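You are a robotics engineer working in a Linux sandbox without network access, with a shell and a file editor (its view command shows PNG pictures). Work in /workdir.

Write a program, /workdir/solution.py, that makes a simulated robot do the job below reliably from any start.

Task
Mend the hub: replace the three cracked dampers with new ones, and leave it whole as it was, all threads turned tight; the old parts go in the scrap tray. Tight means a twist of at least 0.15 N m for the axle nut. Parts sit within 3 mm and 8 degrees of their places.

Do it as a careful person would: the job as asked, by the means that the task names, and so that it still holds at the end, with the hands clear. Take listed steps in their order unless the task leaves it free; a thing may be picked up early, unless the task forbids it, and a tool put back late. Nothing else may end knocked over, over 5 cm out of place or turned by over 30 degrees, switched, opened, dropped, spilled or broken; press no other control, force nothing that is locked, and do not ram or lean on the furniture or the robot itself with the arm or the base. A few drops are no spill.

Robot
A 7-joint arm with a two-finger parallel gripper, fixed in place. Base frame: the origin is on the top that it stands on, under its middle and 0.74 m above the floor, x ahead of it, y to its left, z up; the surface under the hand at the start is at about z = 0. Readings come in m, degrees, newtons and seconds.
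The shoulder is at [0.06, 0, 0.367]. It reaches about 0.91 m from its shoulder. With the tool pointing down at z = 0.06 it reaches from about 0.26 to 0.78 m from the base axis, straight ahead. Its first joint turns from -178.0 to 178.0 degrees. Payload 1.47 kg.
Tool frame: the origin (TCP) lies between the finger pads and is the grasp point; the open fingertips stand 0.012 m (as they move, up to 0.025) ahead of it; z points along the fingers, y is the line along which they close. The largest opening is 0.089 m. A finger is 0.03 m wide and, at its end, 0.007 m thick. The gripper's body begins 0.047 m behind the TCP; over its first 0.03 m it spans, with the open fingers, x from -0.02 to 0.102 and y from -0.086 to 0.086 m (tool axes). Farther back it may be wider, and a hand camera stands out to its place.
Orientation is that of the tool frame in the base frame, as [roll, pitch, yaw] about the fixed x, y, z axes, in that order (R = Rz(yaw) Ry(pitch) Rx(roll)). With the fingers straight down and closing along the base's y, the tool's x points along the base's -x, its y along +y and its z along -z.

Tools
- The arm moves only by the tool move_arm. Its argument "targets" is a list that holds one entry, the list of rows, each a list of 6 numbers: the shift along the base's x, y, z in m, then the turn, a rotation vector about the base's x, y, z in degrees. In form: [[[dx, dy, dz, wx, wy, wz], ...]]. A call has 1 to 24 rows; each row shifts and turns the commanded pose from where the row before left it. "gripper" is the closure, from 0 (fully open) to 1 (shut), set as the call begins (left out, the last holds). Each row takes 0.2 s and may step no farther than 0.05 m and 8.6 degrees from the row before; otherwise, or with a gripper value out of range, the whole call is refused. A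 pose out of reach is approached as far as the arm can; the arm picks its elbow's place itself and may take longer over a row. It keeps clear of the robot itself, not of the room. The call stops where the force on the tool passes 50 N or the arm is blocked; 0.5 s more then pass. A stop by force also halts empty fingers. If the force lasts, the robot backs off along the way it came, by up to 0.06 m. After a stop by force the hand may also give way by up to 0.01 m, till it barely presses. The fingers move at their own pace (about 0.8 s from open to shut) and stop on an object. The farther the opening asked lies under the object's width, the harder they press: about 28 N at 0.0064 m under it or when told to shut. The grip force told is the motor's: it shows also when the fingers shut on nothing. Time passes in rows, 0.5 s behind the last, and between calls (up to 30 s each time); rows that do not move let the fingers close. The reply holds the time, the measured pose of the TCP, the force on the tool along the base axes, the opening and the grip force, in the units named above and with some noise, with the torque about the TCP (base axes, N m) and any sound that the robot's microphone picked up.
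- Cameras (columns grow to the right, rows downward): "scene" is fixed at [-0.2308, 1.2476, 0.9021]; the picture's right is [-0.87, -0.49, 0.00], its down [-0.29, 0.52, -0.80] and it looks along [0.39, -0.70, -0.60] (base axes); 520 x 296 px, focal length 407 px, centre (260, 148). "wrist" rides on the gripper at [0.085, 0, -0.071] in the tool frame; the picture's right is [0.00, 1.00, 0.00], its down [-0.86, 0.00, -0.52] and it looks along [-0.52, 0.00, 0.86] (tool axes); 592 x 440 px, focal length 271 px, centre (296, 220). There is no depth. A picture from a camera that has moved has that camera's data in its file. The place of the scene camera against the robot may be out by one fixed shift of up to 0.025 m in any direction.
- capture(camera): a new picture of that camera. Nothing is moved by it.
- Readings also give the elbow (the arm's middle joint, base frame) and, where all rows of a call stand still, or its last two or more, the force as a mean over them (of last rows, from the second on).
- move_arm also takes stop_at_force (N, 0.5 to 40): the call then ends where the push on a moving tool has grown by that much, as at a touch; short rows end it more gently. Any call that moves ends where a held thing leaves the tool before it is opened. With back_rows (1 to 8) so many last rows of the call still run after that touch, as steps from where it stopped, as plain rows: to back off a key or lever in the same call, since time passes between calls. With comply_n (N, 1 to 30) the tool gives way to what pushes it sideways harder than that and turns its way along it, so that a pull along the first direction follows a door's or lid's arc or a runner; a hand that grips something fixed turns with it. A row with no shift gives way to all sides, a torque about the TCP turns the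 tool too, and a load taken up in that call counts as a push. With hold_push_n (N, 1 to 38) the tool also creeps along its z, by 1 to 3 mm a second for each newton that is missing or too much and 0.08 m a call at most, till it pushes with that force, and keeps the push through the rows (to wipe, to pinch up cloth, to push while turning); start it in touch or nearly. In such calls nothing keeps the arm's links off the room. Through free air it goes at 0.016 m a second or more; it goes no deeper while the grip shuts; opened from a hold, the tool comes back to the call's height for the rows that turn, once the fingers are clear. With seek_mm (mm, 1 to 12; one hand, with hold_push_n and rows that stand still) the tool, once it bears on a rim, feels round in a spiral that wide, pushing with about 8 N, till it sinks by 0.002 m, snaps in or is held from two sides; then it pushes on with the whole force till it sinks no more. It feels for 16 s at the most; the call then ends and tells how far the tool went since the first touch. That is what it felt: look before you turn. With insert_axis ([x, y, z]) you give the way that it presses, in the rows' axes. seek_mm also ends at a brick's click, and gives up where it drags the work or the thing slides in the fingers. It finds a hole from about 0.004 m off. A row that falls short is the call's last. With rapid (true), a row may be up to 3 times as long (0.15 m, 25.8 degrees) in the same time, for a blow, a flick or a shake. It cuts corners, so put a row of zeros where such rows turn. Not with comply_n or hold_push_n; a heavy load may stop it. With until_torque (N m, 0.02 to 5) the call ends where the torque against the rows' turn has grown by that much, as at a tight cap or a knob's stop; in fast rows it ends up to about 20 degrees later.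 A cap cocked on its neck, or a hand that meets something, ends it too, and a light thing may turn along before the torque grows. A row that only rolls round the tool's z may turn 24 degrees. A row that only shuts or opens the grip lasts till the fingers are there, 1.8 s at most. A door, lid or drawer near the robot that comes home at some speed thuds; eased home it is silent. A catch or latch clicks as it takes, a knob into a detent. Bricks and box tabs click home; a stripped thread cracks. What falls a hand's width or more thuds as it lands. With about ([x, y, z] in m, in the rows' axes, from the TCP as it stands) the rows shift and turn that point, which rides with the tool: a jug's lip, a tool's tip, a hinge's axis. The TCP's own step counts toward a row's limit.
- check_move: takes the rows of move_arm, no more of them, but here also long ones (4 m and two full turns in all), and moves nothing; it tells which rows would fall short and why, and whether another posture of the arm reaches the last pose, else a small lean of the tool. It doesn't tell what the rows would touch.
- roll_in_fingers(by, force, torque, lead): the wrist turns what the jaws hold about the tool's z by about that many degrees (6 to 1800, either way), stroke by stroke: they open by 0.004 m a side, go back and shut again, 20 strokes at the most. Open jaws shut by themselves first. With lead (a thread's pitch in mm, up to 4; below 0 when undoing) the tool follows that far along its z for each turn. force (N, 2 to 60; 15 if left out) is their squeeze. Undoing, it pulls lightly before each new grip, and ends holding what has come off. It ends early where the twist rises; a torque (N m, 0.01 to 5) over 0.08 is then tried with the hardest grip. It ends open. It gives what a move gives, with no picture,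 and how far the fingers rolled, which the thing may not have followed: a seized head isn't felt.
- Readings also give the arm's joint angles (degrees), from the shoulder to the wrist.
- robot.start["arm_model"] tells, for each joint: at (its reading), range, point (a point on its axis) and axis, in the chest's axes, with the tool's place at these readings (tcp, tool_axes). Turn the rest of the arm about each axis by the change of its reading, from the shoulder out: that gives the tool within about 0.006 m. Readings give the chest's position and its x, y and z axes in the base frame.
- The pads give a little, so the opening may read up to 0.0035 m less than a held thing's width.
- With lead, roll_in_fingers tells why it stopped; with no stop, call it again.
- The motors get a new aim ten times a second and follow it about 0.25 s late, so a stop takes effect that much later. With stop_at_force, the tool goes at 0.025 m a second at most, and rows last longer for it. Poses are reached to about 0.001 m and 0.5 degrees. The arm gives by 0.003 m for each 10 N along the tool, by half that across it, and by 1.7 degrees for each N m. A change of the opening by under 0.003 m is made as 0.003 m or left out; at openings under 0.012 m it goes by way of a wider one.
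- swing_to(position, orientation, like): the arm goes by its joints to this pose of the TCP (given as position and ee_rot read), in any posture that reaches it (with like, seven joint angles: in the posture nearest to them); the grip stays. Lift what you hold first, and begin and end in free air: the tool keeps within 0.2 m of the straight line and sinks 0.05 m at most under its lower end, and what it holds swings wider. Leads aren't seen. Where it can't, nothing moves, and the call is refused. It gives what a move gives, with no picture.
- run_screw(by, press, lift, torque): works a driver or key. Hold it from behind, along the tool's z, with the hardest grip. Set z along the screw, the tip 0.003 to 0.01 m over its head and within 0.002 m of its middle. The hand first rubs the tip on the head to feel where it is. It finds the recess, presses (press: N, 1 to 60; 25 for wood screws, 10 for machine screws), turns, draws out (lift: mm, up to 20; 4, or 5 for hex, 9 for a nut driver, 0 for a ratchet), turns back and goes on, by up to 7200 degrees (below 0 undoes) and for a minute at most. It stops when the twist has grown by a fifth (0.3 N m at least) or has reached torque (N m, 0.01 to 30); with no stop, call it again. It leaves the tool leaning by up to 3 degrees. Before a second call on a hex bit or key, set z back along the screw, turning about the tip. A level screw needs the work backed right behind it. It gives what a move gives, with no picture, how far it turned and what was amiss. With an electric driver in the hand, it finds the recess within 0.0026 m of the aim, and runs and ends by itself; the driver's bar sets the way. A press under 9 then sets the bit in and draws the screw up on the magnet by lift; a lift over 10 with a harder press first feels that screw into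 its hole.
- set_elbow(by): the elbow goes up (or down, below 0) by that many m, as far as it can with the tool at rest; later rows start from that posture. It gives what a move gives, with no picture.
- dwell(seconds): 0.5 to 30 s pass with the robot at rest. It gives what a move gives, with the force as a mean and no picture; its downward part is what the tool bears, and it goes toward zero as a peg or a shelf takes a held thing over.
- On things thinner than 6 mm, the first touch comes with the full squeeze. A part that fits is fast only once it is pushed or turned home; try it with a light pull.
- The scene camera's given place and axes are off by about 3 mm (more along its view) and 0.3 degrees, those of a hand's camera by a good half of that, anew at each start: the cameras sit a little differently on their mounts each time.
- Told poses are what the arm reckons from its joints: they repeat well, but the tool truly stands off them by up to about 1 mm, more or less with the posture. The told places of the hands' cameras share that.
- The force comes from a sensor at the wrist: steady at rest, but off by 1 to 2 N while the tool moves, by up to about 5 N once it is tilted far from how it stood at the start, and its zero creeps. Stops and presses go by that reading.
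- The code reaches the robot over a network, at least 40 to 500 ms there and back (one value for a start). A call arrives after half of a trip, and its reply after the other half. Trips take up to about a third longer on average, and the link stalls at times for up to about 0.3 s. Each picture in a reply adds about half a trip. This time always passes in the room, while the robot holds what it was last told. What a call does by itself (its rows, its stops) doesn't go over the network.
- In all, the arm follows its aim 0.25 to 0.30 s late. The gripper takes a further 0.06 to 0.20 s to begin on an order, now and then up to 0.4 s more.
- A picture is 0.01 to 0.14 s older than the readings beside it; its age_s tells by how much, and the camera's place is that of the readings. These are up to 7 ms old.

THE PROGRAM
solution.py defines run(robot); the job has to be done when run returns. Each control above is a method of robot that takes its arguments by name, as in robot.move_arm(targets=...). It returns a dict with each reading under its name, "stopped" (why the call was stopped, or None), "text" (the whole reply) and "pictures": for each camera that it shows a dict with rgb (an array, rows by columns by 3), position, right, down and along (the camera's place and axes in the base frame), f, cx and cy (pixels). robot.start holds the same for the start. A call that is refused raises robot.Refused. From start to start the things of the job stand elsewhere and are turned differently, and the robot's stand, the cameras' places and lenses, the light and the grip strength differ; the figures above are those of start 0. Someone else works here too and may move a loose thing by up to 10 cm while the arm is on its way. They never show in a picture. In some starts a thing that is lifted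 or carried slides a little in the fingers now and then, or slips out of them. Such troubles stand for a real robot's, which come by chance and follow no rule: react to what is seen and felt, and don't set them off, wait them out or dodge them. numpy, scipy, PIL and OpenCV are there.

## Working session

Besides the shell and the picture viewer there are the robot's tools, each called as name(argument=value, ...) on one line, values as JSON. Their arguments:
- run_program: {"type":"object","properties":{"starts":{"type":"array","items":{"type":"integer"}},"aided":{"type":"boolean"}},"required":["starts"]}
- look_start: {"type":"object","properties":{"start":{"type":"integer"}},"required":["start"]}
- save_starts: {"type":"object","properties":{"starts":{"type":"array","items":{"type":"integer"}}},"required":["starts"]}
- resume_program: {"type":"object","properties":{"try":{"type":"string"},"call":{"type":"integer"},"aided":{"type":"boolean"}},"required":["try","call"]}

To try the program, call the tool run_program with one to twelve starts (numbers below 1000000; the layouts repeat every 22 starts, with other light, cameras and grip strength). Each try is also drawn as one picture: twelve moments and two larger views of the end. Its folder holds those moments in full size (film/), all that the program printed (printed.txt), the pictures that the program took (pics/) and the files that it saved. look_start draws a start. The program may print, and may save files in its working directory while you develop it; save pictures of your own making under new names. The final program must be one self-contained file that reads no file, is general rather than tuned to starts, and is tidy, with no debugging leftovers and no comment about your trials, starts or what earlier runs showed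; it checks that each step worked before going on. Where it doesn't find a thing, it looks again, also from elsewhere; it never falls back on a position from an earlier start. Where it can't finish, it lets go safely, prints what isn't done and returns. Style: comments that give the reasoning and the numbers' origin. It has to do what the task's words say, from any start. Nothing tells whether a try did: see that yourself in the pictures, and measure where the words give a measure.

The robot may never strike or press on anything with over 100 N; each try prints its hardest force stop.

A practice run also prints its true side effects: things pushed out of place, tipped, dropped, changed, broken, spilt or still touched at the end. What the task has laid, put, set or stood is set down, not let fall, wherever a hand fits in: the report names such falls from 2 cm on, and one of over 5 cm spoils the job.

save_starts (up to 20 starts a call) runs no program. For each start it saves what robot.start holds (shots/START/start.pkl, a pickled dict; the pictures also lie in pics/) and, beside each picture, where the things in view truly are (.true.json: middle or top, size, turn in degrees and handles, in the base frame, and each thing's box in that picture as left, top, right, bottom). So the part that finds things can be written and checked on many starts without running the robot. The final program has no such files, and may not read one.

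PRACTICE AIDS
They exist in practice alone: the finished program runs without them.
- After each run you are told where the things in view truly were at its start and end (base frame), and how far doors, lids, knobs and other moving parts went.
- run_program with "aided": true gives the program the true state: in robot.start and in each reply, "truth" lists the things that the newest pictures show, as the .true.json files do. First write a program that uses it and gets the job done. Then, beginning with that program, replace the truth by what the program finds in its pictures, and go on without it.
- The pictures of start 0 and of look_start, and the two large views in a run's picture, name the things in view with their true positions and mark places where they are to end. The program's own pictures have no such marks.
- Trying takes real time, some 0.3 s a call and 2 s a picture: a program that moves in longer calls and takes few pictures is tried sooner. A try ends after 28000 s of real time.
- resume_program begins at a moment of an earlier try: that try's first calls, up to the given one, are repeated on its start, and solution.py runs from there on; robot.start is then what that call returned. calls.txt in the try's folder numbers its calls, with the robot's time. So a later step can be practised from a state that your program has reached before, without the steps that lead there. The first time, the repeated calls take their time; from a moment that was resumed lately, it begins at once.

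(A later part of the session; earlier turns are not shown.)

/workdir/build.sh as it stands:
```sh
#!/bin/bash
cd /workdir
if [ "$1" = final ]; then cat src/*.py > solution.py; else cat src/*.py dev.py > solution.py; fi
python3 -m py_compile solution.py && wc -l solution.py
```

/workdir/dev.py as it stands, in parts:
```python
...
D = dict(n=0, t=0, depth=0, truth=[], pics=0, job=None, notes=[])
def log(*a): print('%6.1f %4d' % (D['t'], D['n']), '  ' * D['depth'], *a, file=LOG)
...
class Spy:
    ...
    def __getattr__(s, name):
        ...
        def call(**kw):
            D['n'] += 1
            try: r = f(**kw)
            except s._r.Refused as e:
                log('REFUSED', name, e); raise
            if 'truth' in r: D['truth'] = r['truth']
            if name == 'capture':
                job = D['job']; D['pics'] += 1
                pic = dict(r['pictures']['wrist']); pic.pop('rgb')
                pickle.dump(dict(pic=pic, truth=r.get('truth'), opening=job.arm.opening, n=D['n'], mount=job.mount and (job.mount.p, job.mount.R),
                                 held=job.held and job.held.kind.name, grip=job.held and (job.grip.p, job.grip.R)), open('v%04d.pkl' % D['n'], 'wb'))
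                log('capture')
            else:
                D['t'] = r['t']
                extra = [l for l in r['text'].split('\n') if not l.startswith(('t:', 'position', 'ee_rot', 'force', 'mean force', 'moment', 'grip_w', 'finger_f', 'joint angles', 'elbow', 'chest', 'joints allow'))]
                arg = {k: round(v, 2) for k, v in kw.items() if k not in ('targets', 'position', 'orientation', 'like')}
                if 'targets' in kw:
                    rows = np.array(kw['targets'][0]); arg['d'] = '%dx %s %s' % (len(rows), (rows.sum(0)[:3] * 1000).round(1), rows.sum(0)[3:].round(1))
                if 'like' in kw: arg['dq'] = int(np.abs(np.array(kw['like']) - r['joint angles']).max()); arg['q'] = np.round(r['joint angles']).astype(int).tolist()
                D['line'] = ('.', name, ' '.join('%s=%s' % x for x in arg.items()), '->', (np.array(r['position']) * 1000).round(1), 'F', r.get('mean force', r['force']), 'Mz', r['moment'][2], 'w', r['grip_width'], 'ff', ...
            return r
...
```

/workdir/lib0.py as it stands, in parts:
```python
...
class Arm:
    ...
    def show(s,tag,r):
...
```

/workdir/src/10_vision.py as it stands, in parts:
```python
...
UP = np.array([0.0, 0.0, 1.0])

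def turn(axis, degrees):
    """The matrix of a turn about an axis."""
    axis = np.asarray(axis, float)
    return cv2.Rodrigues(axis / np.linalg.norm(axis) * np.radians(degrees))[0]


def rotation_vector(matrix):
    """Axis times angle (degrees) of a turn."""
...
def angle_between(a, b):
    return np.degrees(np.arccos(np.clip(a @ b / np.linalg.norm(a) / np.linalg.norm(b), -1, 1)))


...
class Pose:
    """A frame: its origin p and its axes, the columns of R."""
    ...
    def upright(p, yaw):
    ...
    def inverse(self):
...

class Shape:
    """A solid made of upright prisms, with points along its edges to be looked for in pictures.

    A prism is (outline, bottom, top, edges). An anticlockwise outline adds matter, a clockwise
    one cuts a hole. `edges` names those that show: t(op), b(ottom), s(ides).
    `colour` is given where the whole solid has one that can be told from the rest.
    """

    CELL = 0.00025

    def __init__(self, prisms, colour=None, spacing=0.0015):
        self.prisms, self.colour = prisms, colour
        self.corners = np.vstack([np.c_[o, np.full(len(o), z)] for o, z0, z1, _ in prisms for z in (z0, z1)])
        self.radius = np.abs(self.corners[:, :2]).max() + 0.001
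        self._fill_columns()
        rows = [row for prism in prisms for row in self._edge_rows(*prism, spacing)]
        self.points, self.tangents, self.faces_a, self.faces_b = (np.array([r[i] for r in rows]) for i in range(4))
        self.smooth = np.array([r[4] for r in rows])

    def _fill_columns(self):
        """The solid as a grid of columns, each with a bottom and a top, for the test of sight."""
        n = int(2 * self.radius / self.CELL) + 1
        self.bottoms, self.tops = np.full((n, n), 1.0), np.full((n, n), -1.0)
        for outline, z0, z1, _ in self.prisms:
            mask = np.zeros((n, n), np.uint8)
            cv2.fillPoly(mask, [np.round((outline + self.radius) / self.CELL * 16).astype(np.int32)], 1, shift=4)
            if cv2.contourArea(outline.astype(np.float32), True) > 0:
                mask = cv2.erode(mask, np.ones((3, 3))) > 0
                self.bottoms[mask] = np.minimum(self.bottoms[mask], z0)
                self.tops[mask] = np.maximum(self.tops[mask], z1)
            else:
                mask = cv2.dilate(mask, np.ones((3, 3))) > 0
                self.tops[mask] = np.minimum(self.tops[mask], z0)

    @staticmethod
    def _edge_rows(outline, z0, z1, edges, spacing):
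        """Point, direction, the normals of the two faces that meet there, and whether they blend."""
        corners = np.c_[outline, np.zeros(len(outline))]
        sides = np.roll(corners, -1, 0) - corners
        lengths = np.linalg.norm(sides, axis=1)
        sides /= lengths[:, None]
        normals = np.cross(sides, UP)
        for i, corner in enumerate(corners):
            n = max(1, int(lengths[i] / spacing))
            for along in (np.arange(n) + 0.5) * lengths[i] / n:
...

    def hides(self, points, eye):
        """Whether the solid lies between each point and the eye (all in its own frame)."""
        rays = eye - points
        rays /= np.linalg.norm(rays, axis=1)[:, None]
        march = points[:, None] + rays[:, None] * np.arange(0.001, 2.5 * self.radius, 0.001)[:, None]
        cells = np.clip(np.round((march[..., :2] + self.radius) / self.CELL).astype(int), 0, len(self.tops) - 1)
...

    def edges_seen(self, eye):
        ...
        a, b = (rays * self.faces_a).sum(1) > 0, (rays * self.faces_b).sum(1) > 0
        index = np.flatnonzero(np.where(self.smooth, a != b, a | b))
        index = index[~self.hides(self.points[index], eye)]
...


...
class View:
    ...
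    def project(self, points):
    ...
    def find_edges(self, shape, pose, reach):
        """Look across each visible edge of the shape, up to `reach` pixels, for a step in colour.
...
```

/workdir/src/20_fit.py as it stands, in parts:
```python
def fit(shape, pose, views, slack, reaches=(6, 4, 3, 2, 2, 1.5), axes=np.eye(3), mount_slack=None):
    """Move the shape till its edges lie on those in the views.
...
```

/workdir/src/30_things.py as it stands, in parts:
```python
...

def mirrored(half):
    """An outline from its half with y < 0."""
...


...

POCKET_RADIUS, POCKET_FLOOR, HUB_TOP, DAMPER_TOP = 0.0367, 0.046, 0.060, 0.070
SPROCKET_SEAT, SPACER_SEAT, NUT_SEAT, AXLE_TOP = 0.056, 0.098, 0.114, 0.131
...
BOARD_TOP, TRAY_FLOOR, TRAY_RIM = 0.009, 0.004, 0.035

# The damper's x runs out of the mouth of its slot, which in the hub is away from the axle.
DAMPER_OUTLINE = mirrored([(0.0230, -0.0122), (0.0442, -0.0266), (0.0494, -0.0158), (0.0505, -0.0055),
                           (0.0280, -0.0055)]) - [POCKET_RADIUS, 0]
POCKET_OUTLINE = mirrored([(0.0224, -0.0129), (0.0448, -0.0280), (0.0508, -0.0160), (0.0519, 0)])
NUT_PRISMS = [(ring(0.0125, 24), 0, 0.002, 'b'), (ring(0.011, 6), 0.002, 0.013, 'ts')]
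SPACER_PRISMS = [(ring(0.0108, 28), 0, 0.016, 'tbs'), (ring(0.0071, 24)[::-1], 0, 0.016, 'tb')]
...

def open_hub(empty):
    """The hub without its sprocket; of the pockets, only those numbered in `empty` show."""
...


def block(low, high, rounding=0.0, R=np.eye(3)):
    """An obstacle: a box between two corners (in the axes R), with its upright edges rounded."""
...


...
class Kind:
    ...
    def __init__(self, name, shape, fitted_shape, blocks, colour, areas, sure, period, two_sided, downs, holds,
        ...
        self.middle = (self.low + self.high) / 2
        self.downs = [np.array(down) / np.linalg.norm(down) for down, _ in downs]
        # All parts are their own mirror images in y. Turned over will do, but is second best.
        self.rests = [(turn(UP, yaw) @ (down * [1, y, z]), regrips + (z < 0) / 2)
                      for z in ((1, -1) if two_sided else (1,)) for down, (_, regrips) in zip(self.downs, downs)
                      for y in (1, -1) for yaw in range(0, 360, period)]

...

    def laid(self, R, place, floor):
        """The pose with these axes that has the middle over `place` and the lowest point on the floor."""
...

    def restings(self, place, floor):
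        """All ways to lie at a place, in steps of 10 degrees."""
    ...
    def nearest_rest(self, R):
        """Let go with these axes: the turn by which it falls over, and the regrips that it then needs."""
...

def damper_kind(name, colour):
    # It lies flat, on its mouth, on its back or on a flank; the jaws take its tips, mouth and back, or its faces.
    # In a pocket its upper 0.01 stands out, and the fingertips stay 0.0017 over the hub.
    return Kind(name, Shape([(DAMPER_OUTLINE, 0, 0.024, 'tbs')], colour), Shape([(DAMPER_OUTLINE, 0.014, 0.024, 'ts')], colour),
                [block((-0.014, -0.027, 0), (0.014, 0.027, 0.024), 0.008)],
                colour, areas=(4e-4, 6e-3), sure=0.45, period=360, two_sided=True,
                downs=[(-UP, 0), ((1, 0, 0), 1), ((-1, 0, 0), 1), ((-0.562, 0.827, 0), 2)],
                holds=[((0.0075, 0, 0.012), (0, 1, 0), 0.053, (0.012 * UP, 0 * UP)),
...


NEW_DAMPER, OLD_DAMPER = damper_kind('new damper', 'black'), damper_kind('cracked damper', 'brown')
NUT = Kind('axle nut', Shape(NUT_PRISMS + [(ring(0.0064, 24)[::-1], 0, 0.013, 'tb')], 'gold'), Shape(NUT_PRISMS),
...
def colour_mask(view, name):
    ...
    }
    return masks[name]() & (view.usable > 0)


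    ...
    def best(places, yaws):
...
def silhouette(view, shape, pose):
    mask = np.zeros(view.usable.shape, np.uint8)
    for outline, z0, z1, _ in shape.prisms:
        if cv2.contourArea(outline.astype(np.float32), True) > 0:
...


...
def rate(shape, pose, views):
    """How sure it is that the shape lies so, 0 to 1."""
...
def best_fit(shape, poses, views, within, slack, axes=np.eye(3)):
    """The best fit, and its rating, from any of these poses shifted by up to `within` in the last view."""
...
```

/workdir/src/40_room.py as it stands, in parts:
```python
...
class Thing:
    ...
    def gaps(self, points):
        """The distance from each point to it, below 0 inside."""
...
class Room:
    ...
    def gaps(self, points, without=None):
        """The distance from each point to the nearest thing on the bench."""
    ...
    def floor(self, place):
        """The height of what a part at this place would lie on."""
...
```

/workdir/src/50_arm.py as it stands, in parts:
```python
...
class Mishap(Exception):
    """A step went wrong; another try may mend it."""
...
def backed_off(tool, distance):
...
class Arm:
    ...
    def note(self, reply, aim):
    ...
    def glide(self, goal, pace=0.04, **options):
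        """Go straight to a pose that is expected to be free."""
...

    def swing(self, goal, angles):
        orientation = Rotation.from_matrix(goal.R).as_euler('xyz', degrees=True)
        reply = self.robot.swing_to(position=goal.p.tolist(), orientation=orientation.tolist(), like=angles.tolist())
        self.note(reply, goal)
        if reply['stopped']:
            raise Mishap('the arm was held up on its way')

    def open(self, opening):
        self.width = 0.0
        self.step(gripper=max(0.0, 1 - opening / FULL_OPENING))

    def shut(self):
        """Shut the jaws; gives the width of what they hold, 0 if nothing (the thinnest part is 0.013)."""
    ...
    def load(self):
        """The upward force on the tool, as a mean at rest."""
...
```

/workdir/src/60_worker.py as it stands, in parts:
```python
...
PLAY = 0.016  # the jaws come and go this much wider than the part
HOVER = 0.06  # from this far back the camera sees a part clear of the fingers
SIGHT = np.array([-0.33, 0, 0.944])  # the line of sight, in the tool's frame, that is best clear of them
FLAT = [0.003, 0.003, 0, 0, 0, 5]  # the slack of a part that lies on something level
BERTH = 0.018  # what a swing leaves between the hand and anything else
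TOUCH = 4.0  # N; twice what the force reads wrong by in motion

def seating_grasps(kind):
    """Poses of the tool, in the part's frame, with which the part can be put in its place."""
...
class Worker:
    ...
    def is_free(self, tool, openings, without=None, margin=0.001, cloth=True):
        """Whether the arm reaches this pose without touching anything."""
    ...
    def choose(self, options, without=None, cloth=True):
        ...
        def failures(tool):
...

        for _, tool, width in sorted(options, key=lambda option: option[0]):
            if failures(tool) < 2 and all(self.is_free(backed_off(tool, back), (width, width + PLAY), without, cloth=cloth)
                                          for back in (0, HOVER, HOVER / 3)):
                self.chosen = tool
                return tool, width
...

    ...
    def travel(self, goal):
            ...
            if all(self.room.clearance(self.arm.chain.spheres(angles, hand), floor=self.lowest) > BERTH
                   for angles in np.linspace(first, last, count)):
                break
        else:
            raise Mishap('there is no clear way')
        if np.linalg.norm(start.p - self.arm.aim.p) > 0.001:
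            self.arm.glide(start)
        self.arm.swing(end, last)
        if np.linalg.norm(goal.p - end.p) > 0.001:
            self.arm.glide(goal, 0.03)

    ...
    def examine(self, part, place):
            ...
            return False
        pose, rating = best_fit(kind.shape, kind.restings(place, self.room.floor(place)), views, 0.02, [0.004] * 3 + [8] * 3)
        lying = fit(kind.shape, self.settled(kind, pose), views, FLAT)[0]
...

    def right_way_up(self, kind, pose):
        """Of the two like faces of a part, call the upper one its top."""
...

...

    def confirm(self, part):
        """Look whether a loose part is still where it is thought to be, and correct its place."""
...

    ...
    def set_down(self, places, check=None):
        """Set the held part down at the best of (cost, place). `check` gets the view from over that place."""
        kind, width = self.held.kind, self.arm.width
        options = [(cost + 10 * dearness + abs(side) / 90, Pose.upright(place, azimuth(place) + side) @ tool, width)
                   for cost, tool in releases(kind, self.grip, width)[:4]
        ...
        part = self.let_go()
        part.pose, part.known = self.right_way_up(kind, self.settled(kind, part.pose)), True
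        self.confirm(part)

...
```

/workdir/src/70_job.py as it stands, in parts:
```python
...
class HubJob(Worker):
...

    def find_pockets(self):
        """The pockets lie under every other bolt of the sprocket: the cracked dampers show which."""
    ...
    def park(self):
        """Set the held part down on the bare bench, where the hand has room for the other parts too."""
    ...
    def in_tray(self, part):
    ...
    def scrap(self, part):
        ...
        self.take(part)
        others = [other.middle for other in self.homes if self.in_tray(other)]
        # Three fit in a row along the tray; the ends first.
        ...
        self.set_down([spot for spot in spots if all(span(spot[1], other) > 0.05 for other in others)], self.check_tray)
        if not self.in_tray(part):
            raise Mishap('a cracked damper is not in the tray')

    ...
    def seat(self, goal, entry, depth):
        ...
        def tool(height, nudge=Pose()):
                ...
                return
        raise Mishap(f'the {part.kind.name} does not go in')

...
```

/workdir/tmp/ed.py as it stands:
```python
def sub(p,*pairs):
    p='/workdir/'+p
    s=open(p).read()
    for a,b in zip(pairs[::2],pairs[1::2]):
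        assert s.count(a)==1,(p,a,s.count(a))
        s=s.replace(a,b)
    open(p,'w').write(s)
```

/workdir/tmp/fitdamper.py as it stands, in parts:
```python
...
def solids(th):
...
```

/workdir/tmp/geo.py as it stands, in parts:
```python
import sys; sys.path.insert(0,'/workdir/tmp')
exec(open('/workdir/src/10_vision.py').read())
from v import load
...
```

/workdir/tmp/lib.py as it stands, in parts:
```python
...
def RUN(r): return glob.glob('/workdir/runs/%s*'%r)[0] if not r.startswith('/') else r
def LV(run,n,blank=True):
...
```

```bash
cd /workdir; python3 - <<'E'
exec(open('/workdir/tmp/ed.py').read())
s=open('src/10_vision.py').read()
a=s.index('class Shape:'); b=s.index('    def hides(')
s=s[:a]+'''class Shape:
    """A solid made of upright prisms, with points along its edges to be looked for in pictures.

    A prism is (outline, bottom, top, edges); one that tapers has two outlines. An anticlockwise
    outline adds matter, a clockwise one cuts a hole. `edges` names those that show: t(op),
    b(ottom), s(ides), and the j(oint) of a taper with the upright wall under it.
    `colour` is given where the whole solid has one that can be told from the rest.
    Of a `matt` solid only the edges on its outline show.
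    """

    CELL = 0.00025

    def __init__(self, prisms, colour=None, spacing=0.0015, matt=False):
        self.colour, self.solids = colour, []
        self.radius = max(np.abs(outline).max() for outline, *_ in prisms) + 0.001
        # For the test of sight the solid is a grid of columns, each with a bottom and a top.
        n = int(2 * self.radius / self.CELL) + 1
        self.bottoms, self.tops = np.full((n, n), 1.0), np.full((n, n), -1.0)
        rows = []
        for outline, z0, z1, edges in prisms:
            outlines = outline if np.ndim(outline) == 3 else (outline, outline)
            low, high = (np.c_[o, np.full(len(o), z)] for o, z in zip(outlines, (z0, z1)))
            rows += self._edge_rows(low, high, edges, spacing)
            mask = np.zeros((n, n), np.uint8)
            cv2.fillPoly(mask, [np.round((high[:, :2] + self.radius) / self.CELL * 16).astype(np.int32)], 1, shift=4)
            if cv2.contourArea(high[:, :2].astype(np.float32), True) > 0:
                self.solids.append((low, high))
                mask = cv2.erode(mask, np.ones((3, 3))) > 0
                self.bottoms[mask] = np.minimum(self.bottoms[mask], z0)
                self.tops[mask] = np.maximum(self.tops[mask], z1)
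            else:
                mask = cv2.dilate(mask, np.ones((3, 3))) > 0
                self.tops[mask] = np.minimum(self.tops[mask], z0)
        self.corners = np.vstack([rim for solid in self.solids for rim in solid])
        self.points, self.tangents, self.faces_a, self.faces_b = (np.array(column) for column in zip(*rows))
        self.faint = matt | ((self.faces_a * self.faces_b).sum(1) > 0.95)

    @staticmethod
    def _edge_rows(low, high, edges, spacing):
        """For points along the edges: place, direction, and the normals of the two faces that meet there."""
        sides = np.roll(low, -1, 0) - low
        walls, faces = unit(np.cross(sides, UP)), unit(np.cross(sides, high - low))
        for i in range(len(low)):
            for name, a, b, other in (('t', high[i - 1], high[i], UP), ('b', low[i - 1], low[i], -UP),
                                      ('j', low[i - 1], low[i], walls[i - 1]), ('s', low[i], high[i], faces[i])):
                if name in edges:
                    n = max(1, int(np.linalg.norm(b - a) / spacing))
                    yield from ((a + (b - a) * (k + 0.5) / n, unit(b - a), faces[i - 1], other) for k in range(n))

'''+s[b:]
s=s.replace("np.where(self.smooth, a != b, a | b)","np.where(self.faint, a != b, a | b)")
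s=s.replace('''def turn(axis, degrees):
    """The matrix of a turn about an axis."""
    axis = np.asarray(axis, float)
    return cv2.Rodrigues(axis / np.linalg.norm(axis) * np.radians(degrees))[0]
''','''def unit(vectors):
    return np.asarray(vectors) / np.linalg.norm(vectors, axis=-1, keepdims=True)


def turn(axis, degrees):
    """The matrix of a turn about an axis."""
    return cv2.Rodrigues(unit(axis) * np.radians(degrees))[0]
''')
s=s.replace("np.clip(a @ b / np.linalg.norm(a) / np.linalg.norm(b), -1, 1)","np.clip(unit(a) @ unit(b), -1, 1)")
s=s.replace("""        rays = eye - points
        rays /= np.linalg.norm(rays, axis=1)[:, None]
        march = points[:, None] + rays[:, None] *""","""        march = points[:, None] + unit(eye - points)[:, None] *""")
open('src/10_vision.py','w').write(s)
s=open('src/30_things.py').read()
a=s.index('def mirrored('); b=s.index('POCKET_RADIUS, POCKET_FLOOR')
s=s[:a]+s[b:]
a=s.index('# The damper\'s x runs'); b=s.index('NUT_PRISMS =')
s=s[:a]+'''# A damper is two lobes, bevelled round their tops, and a web that joins them at the back. Its x
# runs out of the mouth of the slot between them, which in the hub is away from the axle.
LOBE = np.array([(-0.0141, -0.0051), (-0.0141, -0.0126), (0.0075, -0.0271), (0.0130, -0.0161), (0.0140, -0.0051)])
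LOBE_TOP = np.array([(-0.0122, -0.0067), (-0.0122, -0.0113), (0.0068, -0.0241), (0.0111, -0.0155), (0.0119, -0.0067)])
WEB = np.array([(-0.0141, -0.0066), (-0.0092, -0.0066), (-0.0092, 0.0066), (-0.0141, 0.0066)])
'''+s[b:]
a=s.index('def open_hub('); b=s.index('def block(')
s=s[:a]+s[b:]
s=s.replace("POCKET_RADIUS, POCKET_FLOOR, HUB_TOP, DAMPER_TOP = 0.0367, 0.046, 0.060, 0.070","POCKET_RADIUS, POCKET_FLOOR, HUB_TOP = 0.0367, 0.046, 0.060")
s=s.replace('''def damper_kind(name, colour):
''','''def damper_shape(colour, bottom, edges):
    prisms = [(WEB, bottom, 0.0222, 't' + edges)]
    for side in (1, -1):
        lobe, top = (outline[::side] * [1, side] for outline in (LOBE, LOBE_TOP))
        prisms += [(lobe, bottom, 0.0209, 's' + edges), ((lobe, top), 0.0209, 0.0236, 'jt')]
    return Shape(prisms, colour, matt=True)


def damper_kind(name, colour):
''')
s=s.replace("Shape([(DAMPER_OUTLINE, 0, 0.024, 'tbs')], colour), Shape([(DAMPER_OUTLINE, 0.014, 0.024, 'ts')], colour),","damper_shape(colour, 0, 'b'), damper_shape(colour, HUB_TOP - POCKET_FLOOR, ''),")
a=s.index('    for outline, z0, z1, _ in shape.prisms:'); b=s.index('    return mask\n',a)
s=s[:a]+'''    for solid in shape.solids:
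        low, high = (np.round(view.project(pose @ rim) * 16).astype(np.int32) for rim in solid)
        for face in [high, *np.stack([low, np.roll(low, -1, 0), np.roll(high, -1, 0), high], 1)]:
            cv2.fillPoly(mask, [face], 1, shift=4)
'''+s[b:]
s=s.replace("self.downs = [np.array(down) / np.linalg.norm(down) for down, _ in downs]","self.downs = unit([down for down, _ in downs])")
open('src/30_things.py','w').write(s)
E
grep -h -A0 "TRUTH" runs/016_start0/log.txt runs/016_start2/log.txt | grep rate | head -40| cut -c1-170
cat > tmp/t1.py <<'E'
exec(open('/workdir/tmp/lib.py').read())
g=seating_grasps(NEW_DAMPER)[0].inverse()
for run,n in (('016_start2',215),('016_start2',219),('016_start2',254)):
    v=LV(run,n); pose=v.tool@g
    for sl in ([0.001, 0.0005, 0.0003, 0.3, 1, 2],[0.003, 0.0005, 0.003, 0.3, 6, 2]):
        p=fit(NEW_DAMPER.shape,pose,[v],sl,(4,3,2,1.5),v.tool.R)[0]; q=v.tool.inverse()@p
        print(n,(q.p*1000).round(1),rotation_vector(q.R@g.R.T).round(1),rate(NEW_DAMPER.shape,p,[v]))
for run,ns,c in (('016_start2',(26,28),[.844,.262,.014]),('016_start2',(205,207),[.625,.286,.021]),('016_start2',(18,20),[.651,.229,.021])):
    vs=[LV(run,n) for n in ns]
    p,r=best_fit(NEW_DAMPER.shape,NEW_DAMPER.restings(c,0 if c[2]<.02 else .009),vs,0.02,[0.004]*3+[8]*3)
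    p2=fit(NEW_DAMPER.shape,p@Pose([0,0,.0236],np.diag([1,-1,-1])),vs,[0.004]*3+[8]*3)[0]
    print(p@NEW_DAMPER.middle,p.R[:,2].round(2),r,rate(NEW_DAMPER.shape,p2,vs))
E
python3 tmp/t1.py
```

```text
 168.8   94        = (-0.63 -0.08 29.67 | [ 0.3 -0.  -0. ]) rate 0.76 TRUTH d=[ 0.1 -1.1 -0.5] yaw 174.0 tilt 1
 175.5   98        = (-0.81 -0.10 29.80 | [ 0.2 -0.3  0.4]) rate 0.91 TRUTH d=[ 0.4 -1.3  0.4] yaw 67.0 tilt 1
 198.6  111        = (0.06 -0.12 27.46 | [-0.1  0.4  0. ]) rate 0.72 TRUTH d=[ 0.4 -0.9  0.1] yaw -66.0 tilt 0
 203.4  115        = (0.01 0.02 27.51 | [-0.1  0.   0. ]) rate 0.84 TRUTH d=[ 0.2 -0.8  0.2] yaw -55.0 tilt 1
 226.4  129        = (0.21 0.11 51.37 | [-0.1  0.4  0.5]) rate 0.80 TRUTH d=[-0.1 -0.9  0.2] yaw 23.0 tilt 1
 232.1  133        = (0.21 0.13 51.38 | [-0.2  0.4  0.5]) rate 0.80 TRUTH d=[ 0.6 -1.2 -0.2] yaw 60.0 tilt 0
 262.8  150        = (-7.86 0.49 38.26 | [-0.1 -0.3  0.2]) rate 0.45 TRUTH d=[ 0.3 -2.3 -0. ] yaw 24.0 tilt 0
 268.5  154        = (-10.33 0.53 40.87 | [ 0.1 -4.8  0.5]) rate 0.59 TRUTH d=[-1.5 -2.3 -2.7] yaw 43.0 tilt 0
 291.8  168        = (-10.46 -0.48 40.98 | [-0.1 -4.7 -0.6]) rate 0.56 TRUTH d=[ 1.8 -3.4 -3.1] yaw 144.0 tilt 0
 298.4  172        = (-10.47 0.51 41.04 | [ 0.  -4.5 -0.5]) rate 0.59 TRUTH d=[-1.5 -2.6 -2.3] yaw 33.0 tilt 5
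 323.7  186        = (-10.64 0.56 39.99 | [ 0.1 -4.8  0.5]) rate 0.58 TRUTH d=[-0.5  0.6 -2.2] yaw -96.0 tilt 0
 336.9  196      = (-10.67 -0.28 40.02 | [-0.2 -4.9 -0.9]) rate 0.58 TRUTH d=[-0.6 -2.3 -2.1] yaw 78.0 tilt 5
 159.1   89        = (-0.24 0.06 34.16 | [ 0.2 -0.4 -0.8]) rate 0.65 TRUTH d=[-0.1  0.7 -0.5] yaw 107.0 tilt 2
 166.1   93        = (-0.42 0.06 34.23 | [ 0.1 -0.8 -0.2]) rate 0.72 TRUTH d=[ 0.   0.9 -0.7] yaw -26.0 tilt 2
 186.4  106        = (-0.39 0.03 27.78 | [-0.1 -0.1 -0. ]) rate 0.75 TRUTH d=[ 0.4  0.9 -0.4] yaw -133.0 tilt 0
 192.5  110        = (-0.35 0.25 27.71 | [ 0.   0.1 -0. ]) rate 0.52 TRUTH d=[0.6 0.5 0.6] yaw -115.0 tilt 0
 216.1  124        = (-0.15 -0.10 51.85 | [ 0.4  0.6 -0.2]) rate 0.80 TRUTH d=[ 0.6  0.7 -0. ] yaw -42.0 tilt 1
 221.4  128        = (-0.12 -0.12 51.83 | [ 0.4  0.6 -0.1]) rate 0.81 TRUTH d=[-0.3  0.9 -0.6] yaw -16.0 tilt 0
 248.3  144        = (-10.86 -0.48 40.66 | [ 0.2 -5.1 -0.3]) rate 0.49 TRUTH d=[-0.7 -2.3 -2.2] yaw 77.0 tilt 0
 254.4  148        = (-10.97 -0.49 40.76 | [ 0.2 -5.3 -0.1]) rate 0.53 TRUTH d=[-1.4  0.9 -3. ] yaw -8.0 tilt 5
 280.0  163        = (-10.91 0.47 40.76 | [ 0.5 -5.4  0.6]) rate 0.48 TRUTH d=[ 3.1  2.1 -2.5] yaw -163.0 tilt 0
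 287.3  167        = (-10.94 0.43 40.80 | [ 0.6 -5.3  0.4]) rate 0.52 TRUTH d=[-1.5 -0.8 -3. ] yaw 4.0 tilt 5
 309.2  181        = (-11.03 -0.44 41.37 | [-0.  -4.8  0.2]) rate 0.45 TRUTH d=[-1.4  3.2 -3.6] yaw -43.0 tilt 0
 314.8  185        = (-11.08 -0.45 41.44 | [-0.  -4.8  0.1]) rate 0.53 TRUTH d=[-3.3 -0.3 -3. ] yaw 19.0 tilt 10
 366.5  215          = (-11.13 -0.62 41.12 | [ 0.2 -4.4  1. ]) rate 0.55 TRUTH d=[-0.   3.8 -3.6] yaw -74.0 tilt 1
 373.8  219        = (-11.01 -0.54 41.15 | [ 0.1 -4.3  1. ]) rate 0.59 TRUTH d=[-0.1 -2.2 -3.7] yaw 77.0 tilt 5
 429.8  254        = (-11.03 -0.53 41.17 | [ 0.1 -4.3  0.9]) rate 0.60 TRUTH d=[-0.8 -2.1 -3.7] yaw 77.0 tilt 5
 486.4  289        = (-11.06 -0.53 41.19 | [ 0.  -4.4  1. ]) rate 0.60 TRUTH d=[-0.1 -2.  -3.4] yaw 77.0 tilt 5
 543.2  324        = (-11.11 -0.52 41.20 | [ 0.  -4.3  1. ]) rate 0.60 TRUTH d=[-0.2 -1.8 -3. ] yaw 77.0 tilt 5
 599.9  359        = (-11.13 -0.50 41.22 | [-0.  -4.4  1. ]) rate 0.61 TRUTH d=[-0.2 -2.  -3.4] yaw 77.0 tilt 5
 657.4  394      = (-11.18 0.28 41.19 | [ 0.3 -4.2  1.5]) rate 0.58 TRUTH d=[-2.6  0.2 -3.4] yaw 2.0 tilt 5
215 [-8.9 -0.1 38.4] [ 0.  -0.5  1.2] 0.8441723531448315
215 [-9.3 -0.1 39. ] [0.1 0.1 1.2] 0.8691550781190243
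219 [-8.8 -0.1 38.4] [ 0.  -0.6  1.1] 0.8328553921170923
219 [-9.2 -0.1 38.9] [0.1 0.2 1.1] 0.8498818137283484
254 [-8.8 -0.1 38.4] [ 0.1 -0.5  1.1] 0.8362162700799176
254 [-9.2 -0.1 38.9] [0.1 0.2 1.1] 0.8511855924268634
[0.84419786 0.26255723 0.01483518] [ 0.7  -0.72 -0.  ] 0.7441312580072789 0.7010219143559309
[0.62483563 0.28686688 0.02174459] [ 0.   -0.01  1.  ] 0.7995073336010067 0.7637962700230678
[0.65139446 0.22961836 0.02161485] [0.01 0.   1.  ] 0.8025104701204948 0.7765282990320441
```

```bash
cd /workdir; cat > tmp/t2.py <<'E'
exec(open('/workdir/tmp/lib.py').read())
def m2(shape,pose,v,s):
    _,_,off,sharp,out=v.find_edges(shape,pose,2)
    return np.mean(sharp*np.exp(-.5*(off/s)**2))
K=NEW_DAMPER
for run in ['016_start0','016_start2']:
  run=RUN(run)
  for f in sorted(glob.glob(run+'/v*.pkl')):
    d=pickle.load(open(f,'rb'))
    if not d.get('mount') or d['n']>225 or d['held']: continue
    for t in d['truth'] or []:
        if t['name']=='new damper' and np.linalg.norm(d['pic']['position']-np.array(t['centre']))<0.26:
            v=LV(run,d['n']); c=np.array(t['centre']); px=v.project(c)
            if not(200<px[0]<400 and 50<px[1]<330): continue
            if t['tilt']>80:
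                pose,_=best_fit(K.shape,K.restings(c,0),[v],0.01,FLAT)
                if pose.R[:2,2]@c[:2]<0: pose=pose@Pose([0,0,.0236],np.diag([1,-1,-1]))
            else: pose=Pose.upright(c-[0,0,.012],t['yaw']); pose.p[2]=0.009
            out=[]
            for sl in (FLAT,[.003,.003,.003,5,5,5]):
              ps=[fit(K.shape,p,[v],sl)[0] for p in (pose,pose@Pose([0,0,.0236],np.diag([1,-1,-1])))]
              for s in (.8,.25): out.append('%.2f/%.2f'%tuple(m2(K.shape,p,v,s) for p in ps))
            print(run[-6:],d['n'],t['tilt'],*out)
E
python3 tmp/t2.py
```

```text
start0 19 0 0.89/0.80 0.78/0.52 0.90/0.88 0.79/0.79
start0 21 0 0.94/0.84 0.86/0.54 0.94/0.91 0.87/0.79
start0 23 0 0.88/0.76 0.81/0.53 0.89/0.87 0.83/0.79
start0 25 0 0.92/0.83 0.82/0.55 0.92/0.89 0.84/0.75
start0 27 0 0.92/0.83 0.85/0.50 0.91/0.89 0.86/0.82
start0 29 0 0.88/0.77 0.80/0.43 0.89/0.88 0.82/0.81
start0 29 0 0.95/0.83 0.82/0.54 0.95/0.91 0.87/0.75
start2 18 0 0.89/0.77 0.73/0.42 0.90/0.87 0.80/0.73
start2 18 0 0.86/0.73 0.80/0.41 0.86/0.87 0.81/0.80
start2 20 0 0.83/0.71 0.69/0.46 0.85/0.83 0.76/0.72
start2 20 0 0.84/0.70 0.71/0.48 0.85/0.81 0.77/0.68
start2 22 0 0.90/0.81 0.72/0.47 0.92/0.90 0.83/0.76
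start2 22 0 0.87/0.74 0.72/0.40 0.88/0.86 0.81/0.74
start2 24 0 0.90/0.79 0.79/0.49 0.90/0.88 0.81/0.78
start2 24 0 0.84/0.70 0.72/0.40 0.85/0.83 0.78/0.73
start2 26 90 0.76/0.70 0.65/0.51 0.76/0.72 0.66/0.56
start2 28 90 0.76/0.68 0.55/0.34 0.76/0.75 0.55/0.46
start2 195 0 0.86/0.66 0.67/0.36 0.87/0.83 0.73/0.66
start2 195 0 0.92/0.77 0.81/0.49 0.93/0.88 0.86/0.75
start2 205 0 0.91/0.80 0.75/0.50 0.91/0.89 0.83/0.75
start2 207 0 0.83/0.70 0.70/0.49 0.84/0.81 0.77/0.71
start2 210 0 0.86/0.68 0.66/0.31 0.87/0.85 0.72/0.65
```

```bash
cd /workdir; python3 - <<'E'
exec(open('/workdir/tmp/ed.py').read())
sub('src/30_things.py',
'''        # All parts are their own mirror images in y. Turned over will do, but is second best.
        self.rests = [(turn(UP, yaw) @ (down * [1, y, z]), regrips + (z < 0) / 2)
''','''        # All parts are their own mirror images in y.
        self.rests = [(turn(UP, yaw) @ (down * [1, y, z]), regrips)
''',
'''    def laid(self''','''    def turned_over(self, pose):
        return pose @ Pose(2 * self.middle * UP, np.diag([1, -1, -1]))

    def laid(self''',
'def damper_kind(name, colour):','def damper_kind(name, colour, two_sided):',
'period=360, two_sided=True,','period=360, two_sided=two_sided,',
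'((-0.562, 0.827, 0), 2)],','((-0.557, 0.830, 0), 2), (UP, 2)],',
"NEW_DAMPER, OLD_DAMPER = damper_kind('new damper', 'black'), damper_kind('cracked damper', 'brown')",
"# A new damper goes in with its bevel up; for scrap either side will do.\nNEW_DAMPER, OLD_DAMPER = damper_kind('new damper', 'black', False), damper_kind('cracked damper', 'brown', True)")
s=open('src/60_worker.py').read()
a=s.index("        pose, rating = best_fit(kind.shape, kind.restings("); b=s.index("    def confirm(")
s=s[:a]+'''        pose, _ = best_fit(kind.shape, kind.restings(place, self.room.floor(place)), views, 0.02, LOOSE)
        # Top and bottom look much alike unless the height is held. It is likeliest that a part
        # lies flat and right way up, so the other ways have to fit better by some hundredths.
        options = []
        for face in (pose, kind.turned_over(pose)):
            for start, slack, odds in ((self.settled(kind, face), FLAT, 1), (face, LOOSE, 0.9)):
                option = fit(kind.shape, start, views, slack)[0]
                options.append((rate(kind.shape, option, views) * (odds - 0.05 * (option.tilt > 120)), option))
        rating, pose = max(options, key=lambda option: option[0])
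        if rating > kind.sure:
            part.pose, part.known, part.fitted = pose, True, False
        return part.known

    def settled(self, kind, pose):
        """Where a part comes to rest from this pose."""
        middle = pose @ kind.middle
        pose = kind.laid(kind.nearest_rest(pose.R)[0] @ pose.R, middle, self.room.floor(middle))
        return kind.turned_over(pose) if kind.two_sided and pose.tilt > 120 else pose

'''+s[b:]
open('src/60_worker.py','w').write(s)
sub('src/60_worker.py',
"FLAT = [0.003, 0.003, 0, 0, 0, 5]  # the slack of a part that lies on something level\n",
"FLAT = [0.003, 0.003, 0, 0, 0, 5]  # the slack of a part that lies on something level\nLOOSE = [0.004, 0.004, 0.004, 8, 8, 8]  # and of one that may lean\n",
"self.right_way_up(kind, self.settled(kind, part.pose))","self.settled(kind, part.pose)",
'''        for _, tool, width in sorted(options, key=lambda option: option[0]):
            if failures(tool) < 2 and all(self.is_free(backed_off(tool, back), (width, width + PLAY), without, cloth=cloth)
                                          for back in (0, HOVER, HOVER / 3)):
''','''        def has_room(tool):
            """A held part, raised off its floor, keeps 0.006 from its neighbours."""
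            return not self.held or self.room.gaps(tool @ self.grip @ self.held.kind.shape.corners + 0.008 * UP).min() > 0.006

        for _, tool, width in sorted(options, key=lambda option: option[0]):
            if failures(tool) < 2 and has_room(tool) and all(
                    self.is_free(backed_off(tool, back), (width, width + PLAY), without, cloth=cloth)
                    for back in (0, HOVER, HOVER / 3)):
''',
"cost + 10 * dearness + abs(side) / 90,","cost + 10 * dearness + abs(side) / 300,")
s=open('src/70_job.py').read()
a=s.index("    def right_way_up("); b=s.index("    def find_pockets(")
s=s[:a]+s[b:]
a=s.index("        others = [other.middle for other in self.homes if self.in_tray(other)]"); b=s.index("        if not self.in_tray(part):\n            raise")
s=s[:a]+'''        # The tray's ends are filled first, which leaves most room for the fingers.
        spots = [(abs(y) / 2 - abs(x), self.tray.pose @ [x, y, TRAY_FLOOR])
                 for x in np.linspace(-0.06, 0.06, 9) for y in np.linspace(-0.04, 0.04, 5)]
        self.set_down(spots, self.check_tray)
'''+s[b:]
open('src/70_job.py','w').write(s)
sub('src/70_job.py',
'''        raise Mishap(f'the {part.kind.name} does not go in')''','''        # Set down and taken anew, the part sits in the fingers as it should.
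        self.park()
        raise Mishap(f'the {part.kind.name} does not go in')''')
sub('dev.py',"""            D['n'] += 1
            try: r = f(**kw)
            except s._r.Refused as e:
                log('REFUSED', name, e); raise
""","""            try: r = f(**kw)
            except s._r.Refused as e:
                log('REFUSED', name, e, kw); D['notes'].append('#%d REFUSED %s' % (D['n'], name)); raise
            D['n'] += 1
""")
E
./build.sh; grep -B12 -A12 REFUSED runs/016_start2/log.txt | cut -c1-200
```

```text
1725 solution.py
 263.8  152        . move_arm d=5x [-5.2  0.9 59.8] [-0. -0.  0.] -> [324.1 -34.9 103.8] e [0.1 0.1 0.7] F [-0.2, 0.0, 0.0] Mz 0.0 w 0.0676 ff 0.1 
 263.8  152      confirm cracked damper
 263.8  153        capture
 263.8  153          best_fit (325.6 -34.9 4.0 | y-6.7 t0.0) rating 0.48
 263.8  153        =  (325.6 -34.9 4.0 | y-6.7 t0.0) TRUTH d=[0.6 1.1 0. ] yaw -7.0 tilt 0
 263.8  153  #### STEP 10 put a cracked damper in the tray
 263.8  153  scrap cracked damper
 263.8  153    pinch cracked damper
 263.8  153      choose_grasp cracked damper 0
 263.8  153        = (7.5 -0.0 38.0 | y-0.0 t180.0) w 0.053
 263.8  153      travel
 266.1  154        . move_arm d=4x [  0.    0.  126.9] [-0. -0.  0.] -> [323.5 -34.7 230.7] e [-0.5  0.3  0.7] F [-0.3, 0.1, -0.1] Mz -0.01 w 0.0676 ff 0.0 
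 266.1  155        REFUSED swing_to it found no way there; nothing moved
 266.1  155  recover
 267.6  156    . move_arm gripper=0.06 d=1x [0. 0. 0.] [0. 0. 0.] -> [323.7 -34.8 230.5] e [-0.3  0.2  0.5] F [-0.28, -0.01, -0.1] Mz -0.01 w 0.0836 ff 0.0 
 267.6  156  scrap cracked damper
 267.6  156    pinch cracked damper
 267.6  156      choose_grasp cracked damper 0
 267.6  156        = (7.5 -0.0 38.0 | y-0.0 t180.0) w 0.053
 267.6  156      travel
 271.7  157        . swing_to dq=0 q=[-27, 16, 44, 137, -20, 33, -164] -> [466.5 136.3 144.1] e [ 0.5 -0.2  0.1] F [-0.2, -0.1, 0.0] Mz -0.01 w 0.0836 ff 0.1 
 272.8  158      . move_arm gripper=0.22 d=1x [0. 0. 0.] [0. 0. 0.] -> [466.3 136.4 144. ] e [ 0.3 -0.1  0. ] F [-0.23, -0.01, 0.04] Mz -0.01 w 0.0688 ff 0.0 
 274.5  159      . move_arm stop_at_force=4.0 d=5x [  0.   0. -25.] [0. 0. 0.] -> [466.3 136.  119.1] e [ 0.3 -0.5  0.1] F [-0.1, -0.1, 0.0] Mz -0.01 w 0.0688 ff 0.1 
 276.9  160      . move_arm stop_at_force=4.0 d=9x [  0.   0. -35.] [0. 0. 0.] -> [466.3 136.1  83.7] e [ 0.3 -0.4 -0.3] F [-0.3, -0.1, 0.1] Mz -0.01 w 0.0688 ff 0.0 
 278.7  161      . move_arm gripper=1.0 d=1x [0. 0. 0.] [0. 0. 0.] -> [466.2 136.4  84.2] e [ 0.2 -0.1  0.2] F [-0.29, -0.03, 0.36] Mz 0.0 w 0.0521 ff 27.2 
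```

```bash
cd /workdir; python3 - <<'E'
exec(open('/workdir/tmp/ed.py').read())
sub('src/50_arm.py',
'''    def swing(self, goal, angles):
        orientation = Rotation.from_matrix(goal.R).as_euler('xyz', degrees=True)
        reply = self.robot.swing_to(position=goal.p.tolist(), orientation=orientation.tolist(), like=angles.tolist())
        self.note(reply, goal)
        if reply['stopped']:
            raise Mishap('the arm was held up on its way')
''','''    def swing(self, goal, angles):
        """Go to a pose by the joints. Tells whether the robot found a way."""
        orientation = Rotation.from_matrix(goal.R).as_euler('xyz', degrees=True)
        try:
            reply = self.robot.swing_to(position=goal.p.tolist(), orientation=orientation.tolist(), like=angles.tolist())
        except self.robot.Refused:
            return False
        self.note(reply, goal)
        if reply['stopped']:
            raise Mishap('the arm was held up on its way')
        return True
''')
sub('src/60_worker.py',
'''                   for angles in np.linspace(first, last, count)):
                break
        else:
            raise Mishap('there is no clear way')
        if np.linalg.norm(start.p - self.arm.aim.p) > 0.001:
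            self.arm.glide(start)
        self.arm.swing(end, last)
''','''                   for angles in np.linspace(first, last, count)):
                if np.linalg.norm(start.p - self.arm.aim.p) > 0.001:
                    self.arm.glide(start)
                if self.arm.swing(end, last):
                    break
        else:
            raise Mishap('there is no clear way')
''')
E
./build.sh; printf "STOP_AFTER=None\nRESUME='/workdir/runs/016_start2/state12.pk'\n" > devcfg.py; sed -n 187,191p runs/016_start2/calls.txt
```

```text
1730 solution.py
187 322.5 s move_arm
188 324.3 s move_arm
189 324.8 s capture
190 326.4 s move_arm
191 329.1 s swing_to
```

resume_program(try="016_start2", call=189, aided=true)

```text
start 2: the program ran to its end; ended at 461 s after 80 calls; force stops 0; side effects: none; picture: runs/017_start2/film.png
truly, at the start (base frame, m): rear hub middle [0.508, 0.149, 0.066], turned -133.0 degrees; rear sprocket middle [0.508, 0.149, 0.077], turned -43.0 degrees; spacer collar middle [0.508, 0.149, 0.106], turned -133.0 degrees; new damper middle [0.651, 0.229, 0.021], turned -66.0 degrees; new damper middle [0.701, 0.184, 0.021], turned -57.0 degrees; new damper middle [0.844, 0.262, 0.014], turned -141.0 degrees; axle nut middle [0.508, 0.149, 0.12], turned -133.0 degrees; hub scrap top [0.361, 0.001, 0.004], turned -137.0 degrees; scrap tray middle [0.361, 0.001, 0.018], turned -137.0 degrees; leaflet middle [0.704, -0.038, 0.133], turned -138.0 degrees
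truly, at the end (base frame, m): rear hub middle [0.508, 0.149, 0.066], turned -133.0 degrees; rear sprocket middle [0.52, 0.445, 0.021], turned -16.0 degrees; spacer collar middle [0.475, 0.295, 0.008], turned -115.0 degrees; new damper middle [0.516, 0.186, 0.058], turned 77.0 degrees; new damper middle [0.472, 0.139, 0.058], turned -163.0 degrees; new damper middle [0.844, 0.262, 0.014], turned -141.0 degrees; axle nut middle [0.385, 0.22, 0.007], turned -26.0 degrees; cracked damper middle [0.344, 0.024, 0.016], turned 19.0 degrees; cracked damper middle [0.325, -0.036, 0.016], turned -7.0 degrees; cracked damper middle [0.388, 0.025, 0.016], turned 3.0 degrees; hub scrap top [0.361, 0.0, 0.004], turned -137.0 degrees; scrap tray middle [0.361, 0.0, 0.018], turned -137.0 degrees; leaflet middle [0.704, -0.038, 0.133], turned -138.0 degrees; parts board middle [0.689, 0.293, 0.005], turned -130.0 degrees
STOPPED at step 14 fit a new damper : the fingers cannot get at the new damper
338s #198 pinch: the jaws missed the new damper; 442s #261 choose_grasp: the fingers cannot get at the new damper; 447s #263 choose_grasp: the fingers cannot get at the new damper; 450s #265 choose_grasp: the fingers cannot get at the new damper; 453s #266 choose_grasp: the fingers cannot get at the new damper; 455s #267 choose_grasp: the fingers cannot get at the new damper; 457s #268 choose_grasp: the fingers cannot get at the new damper
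```

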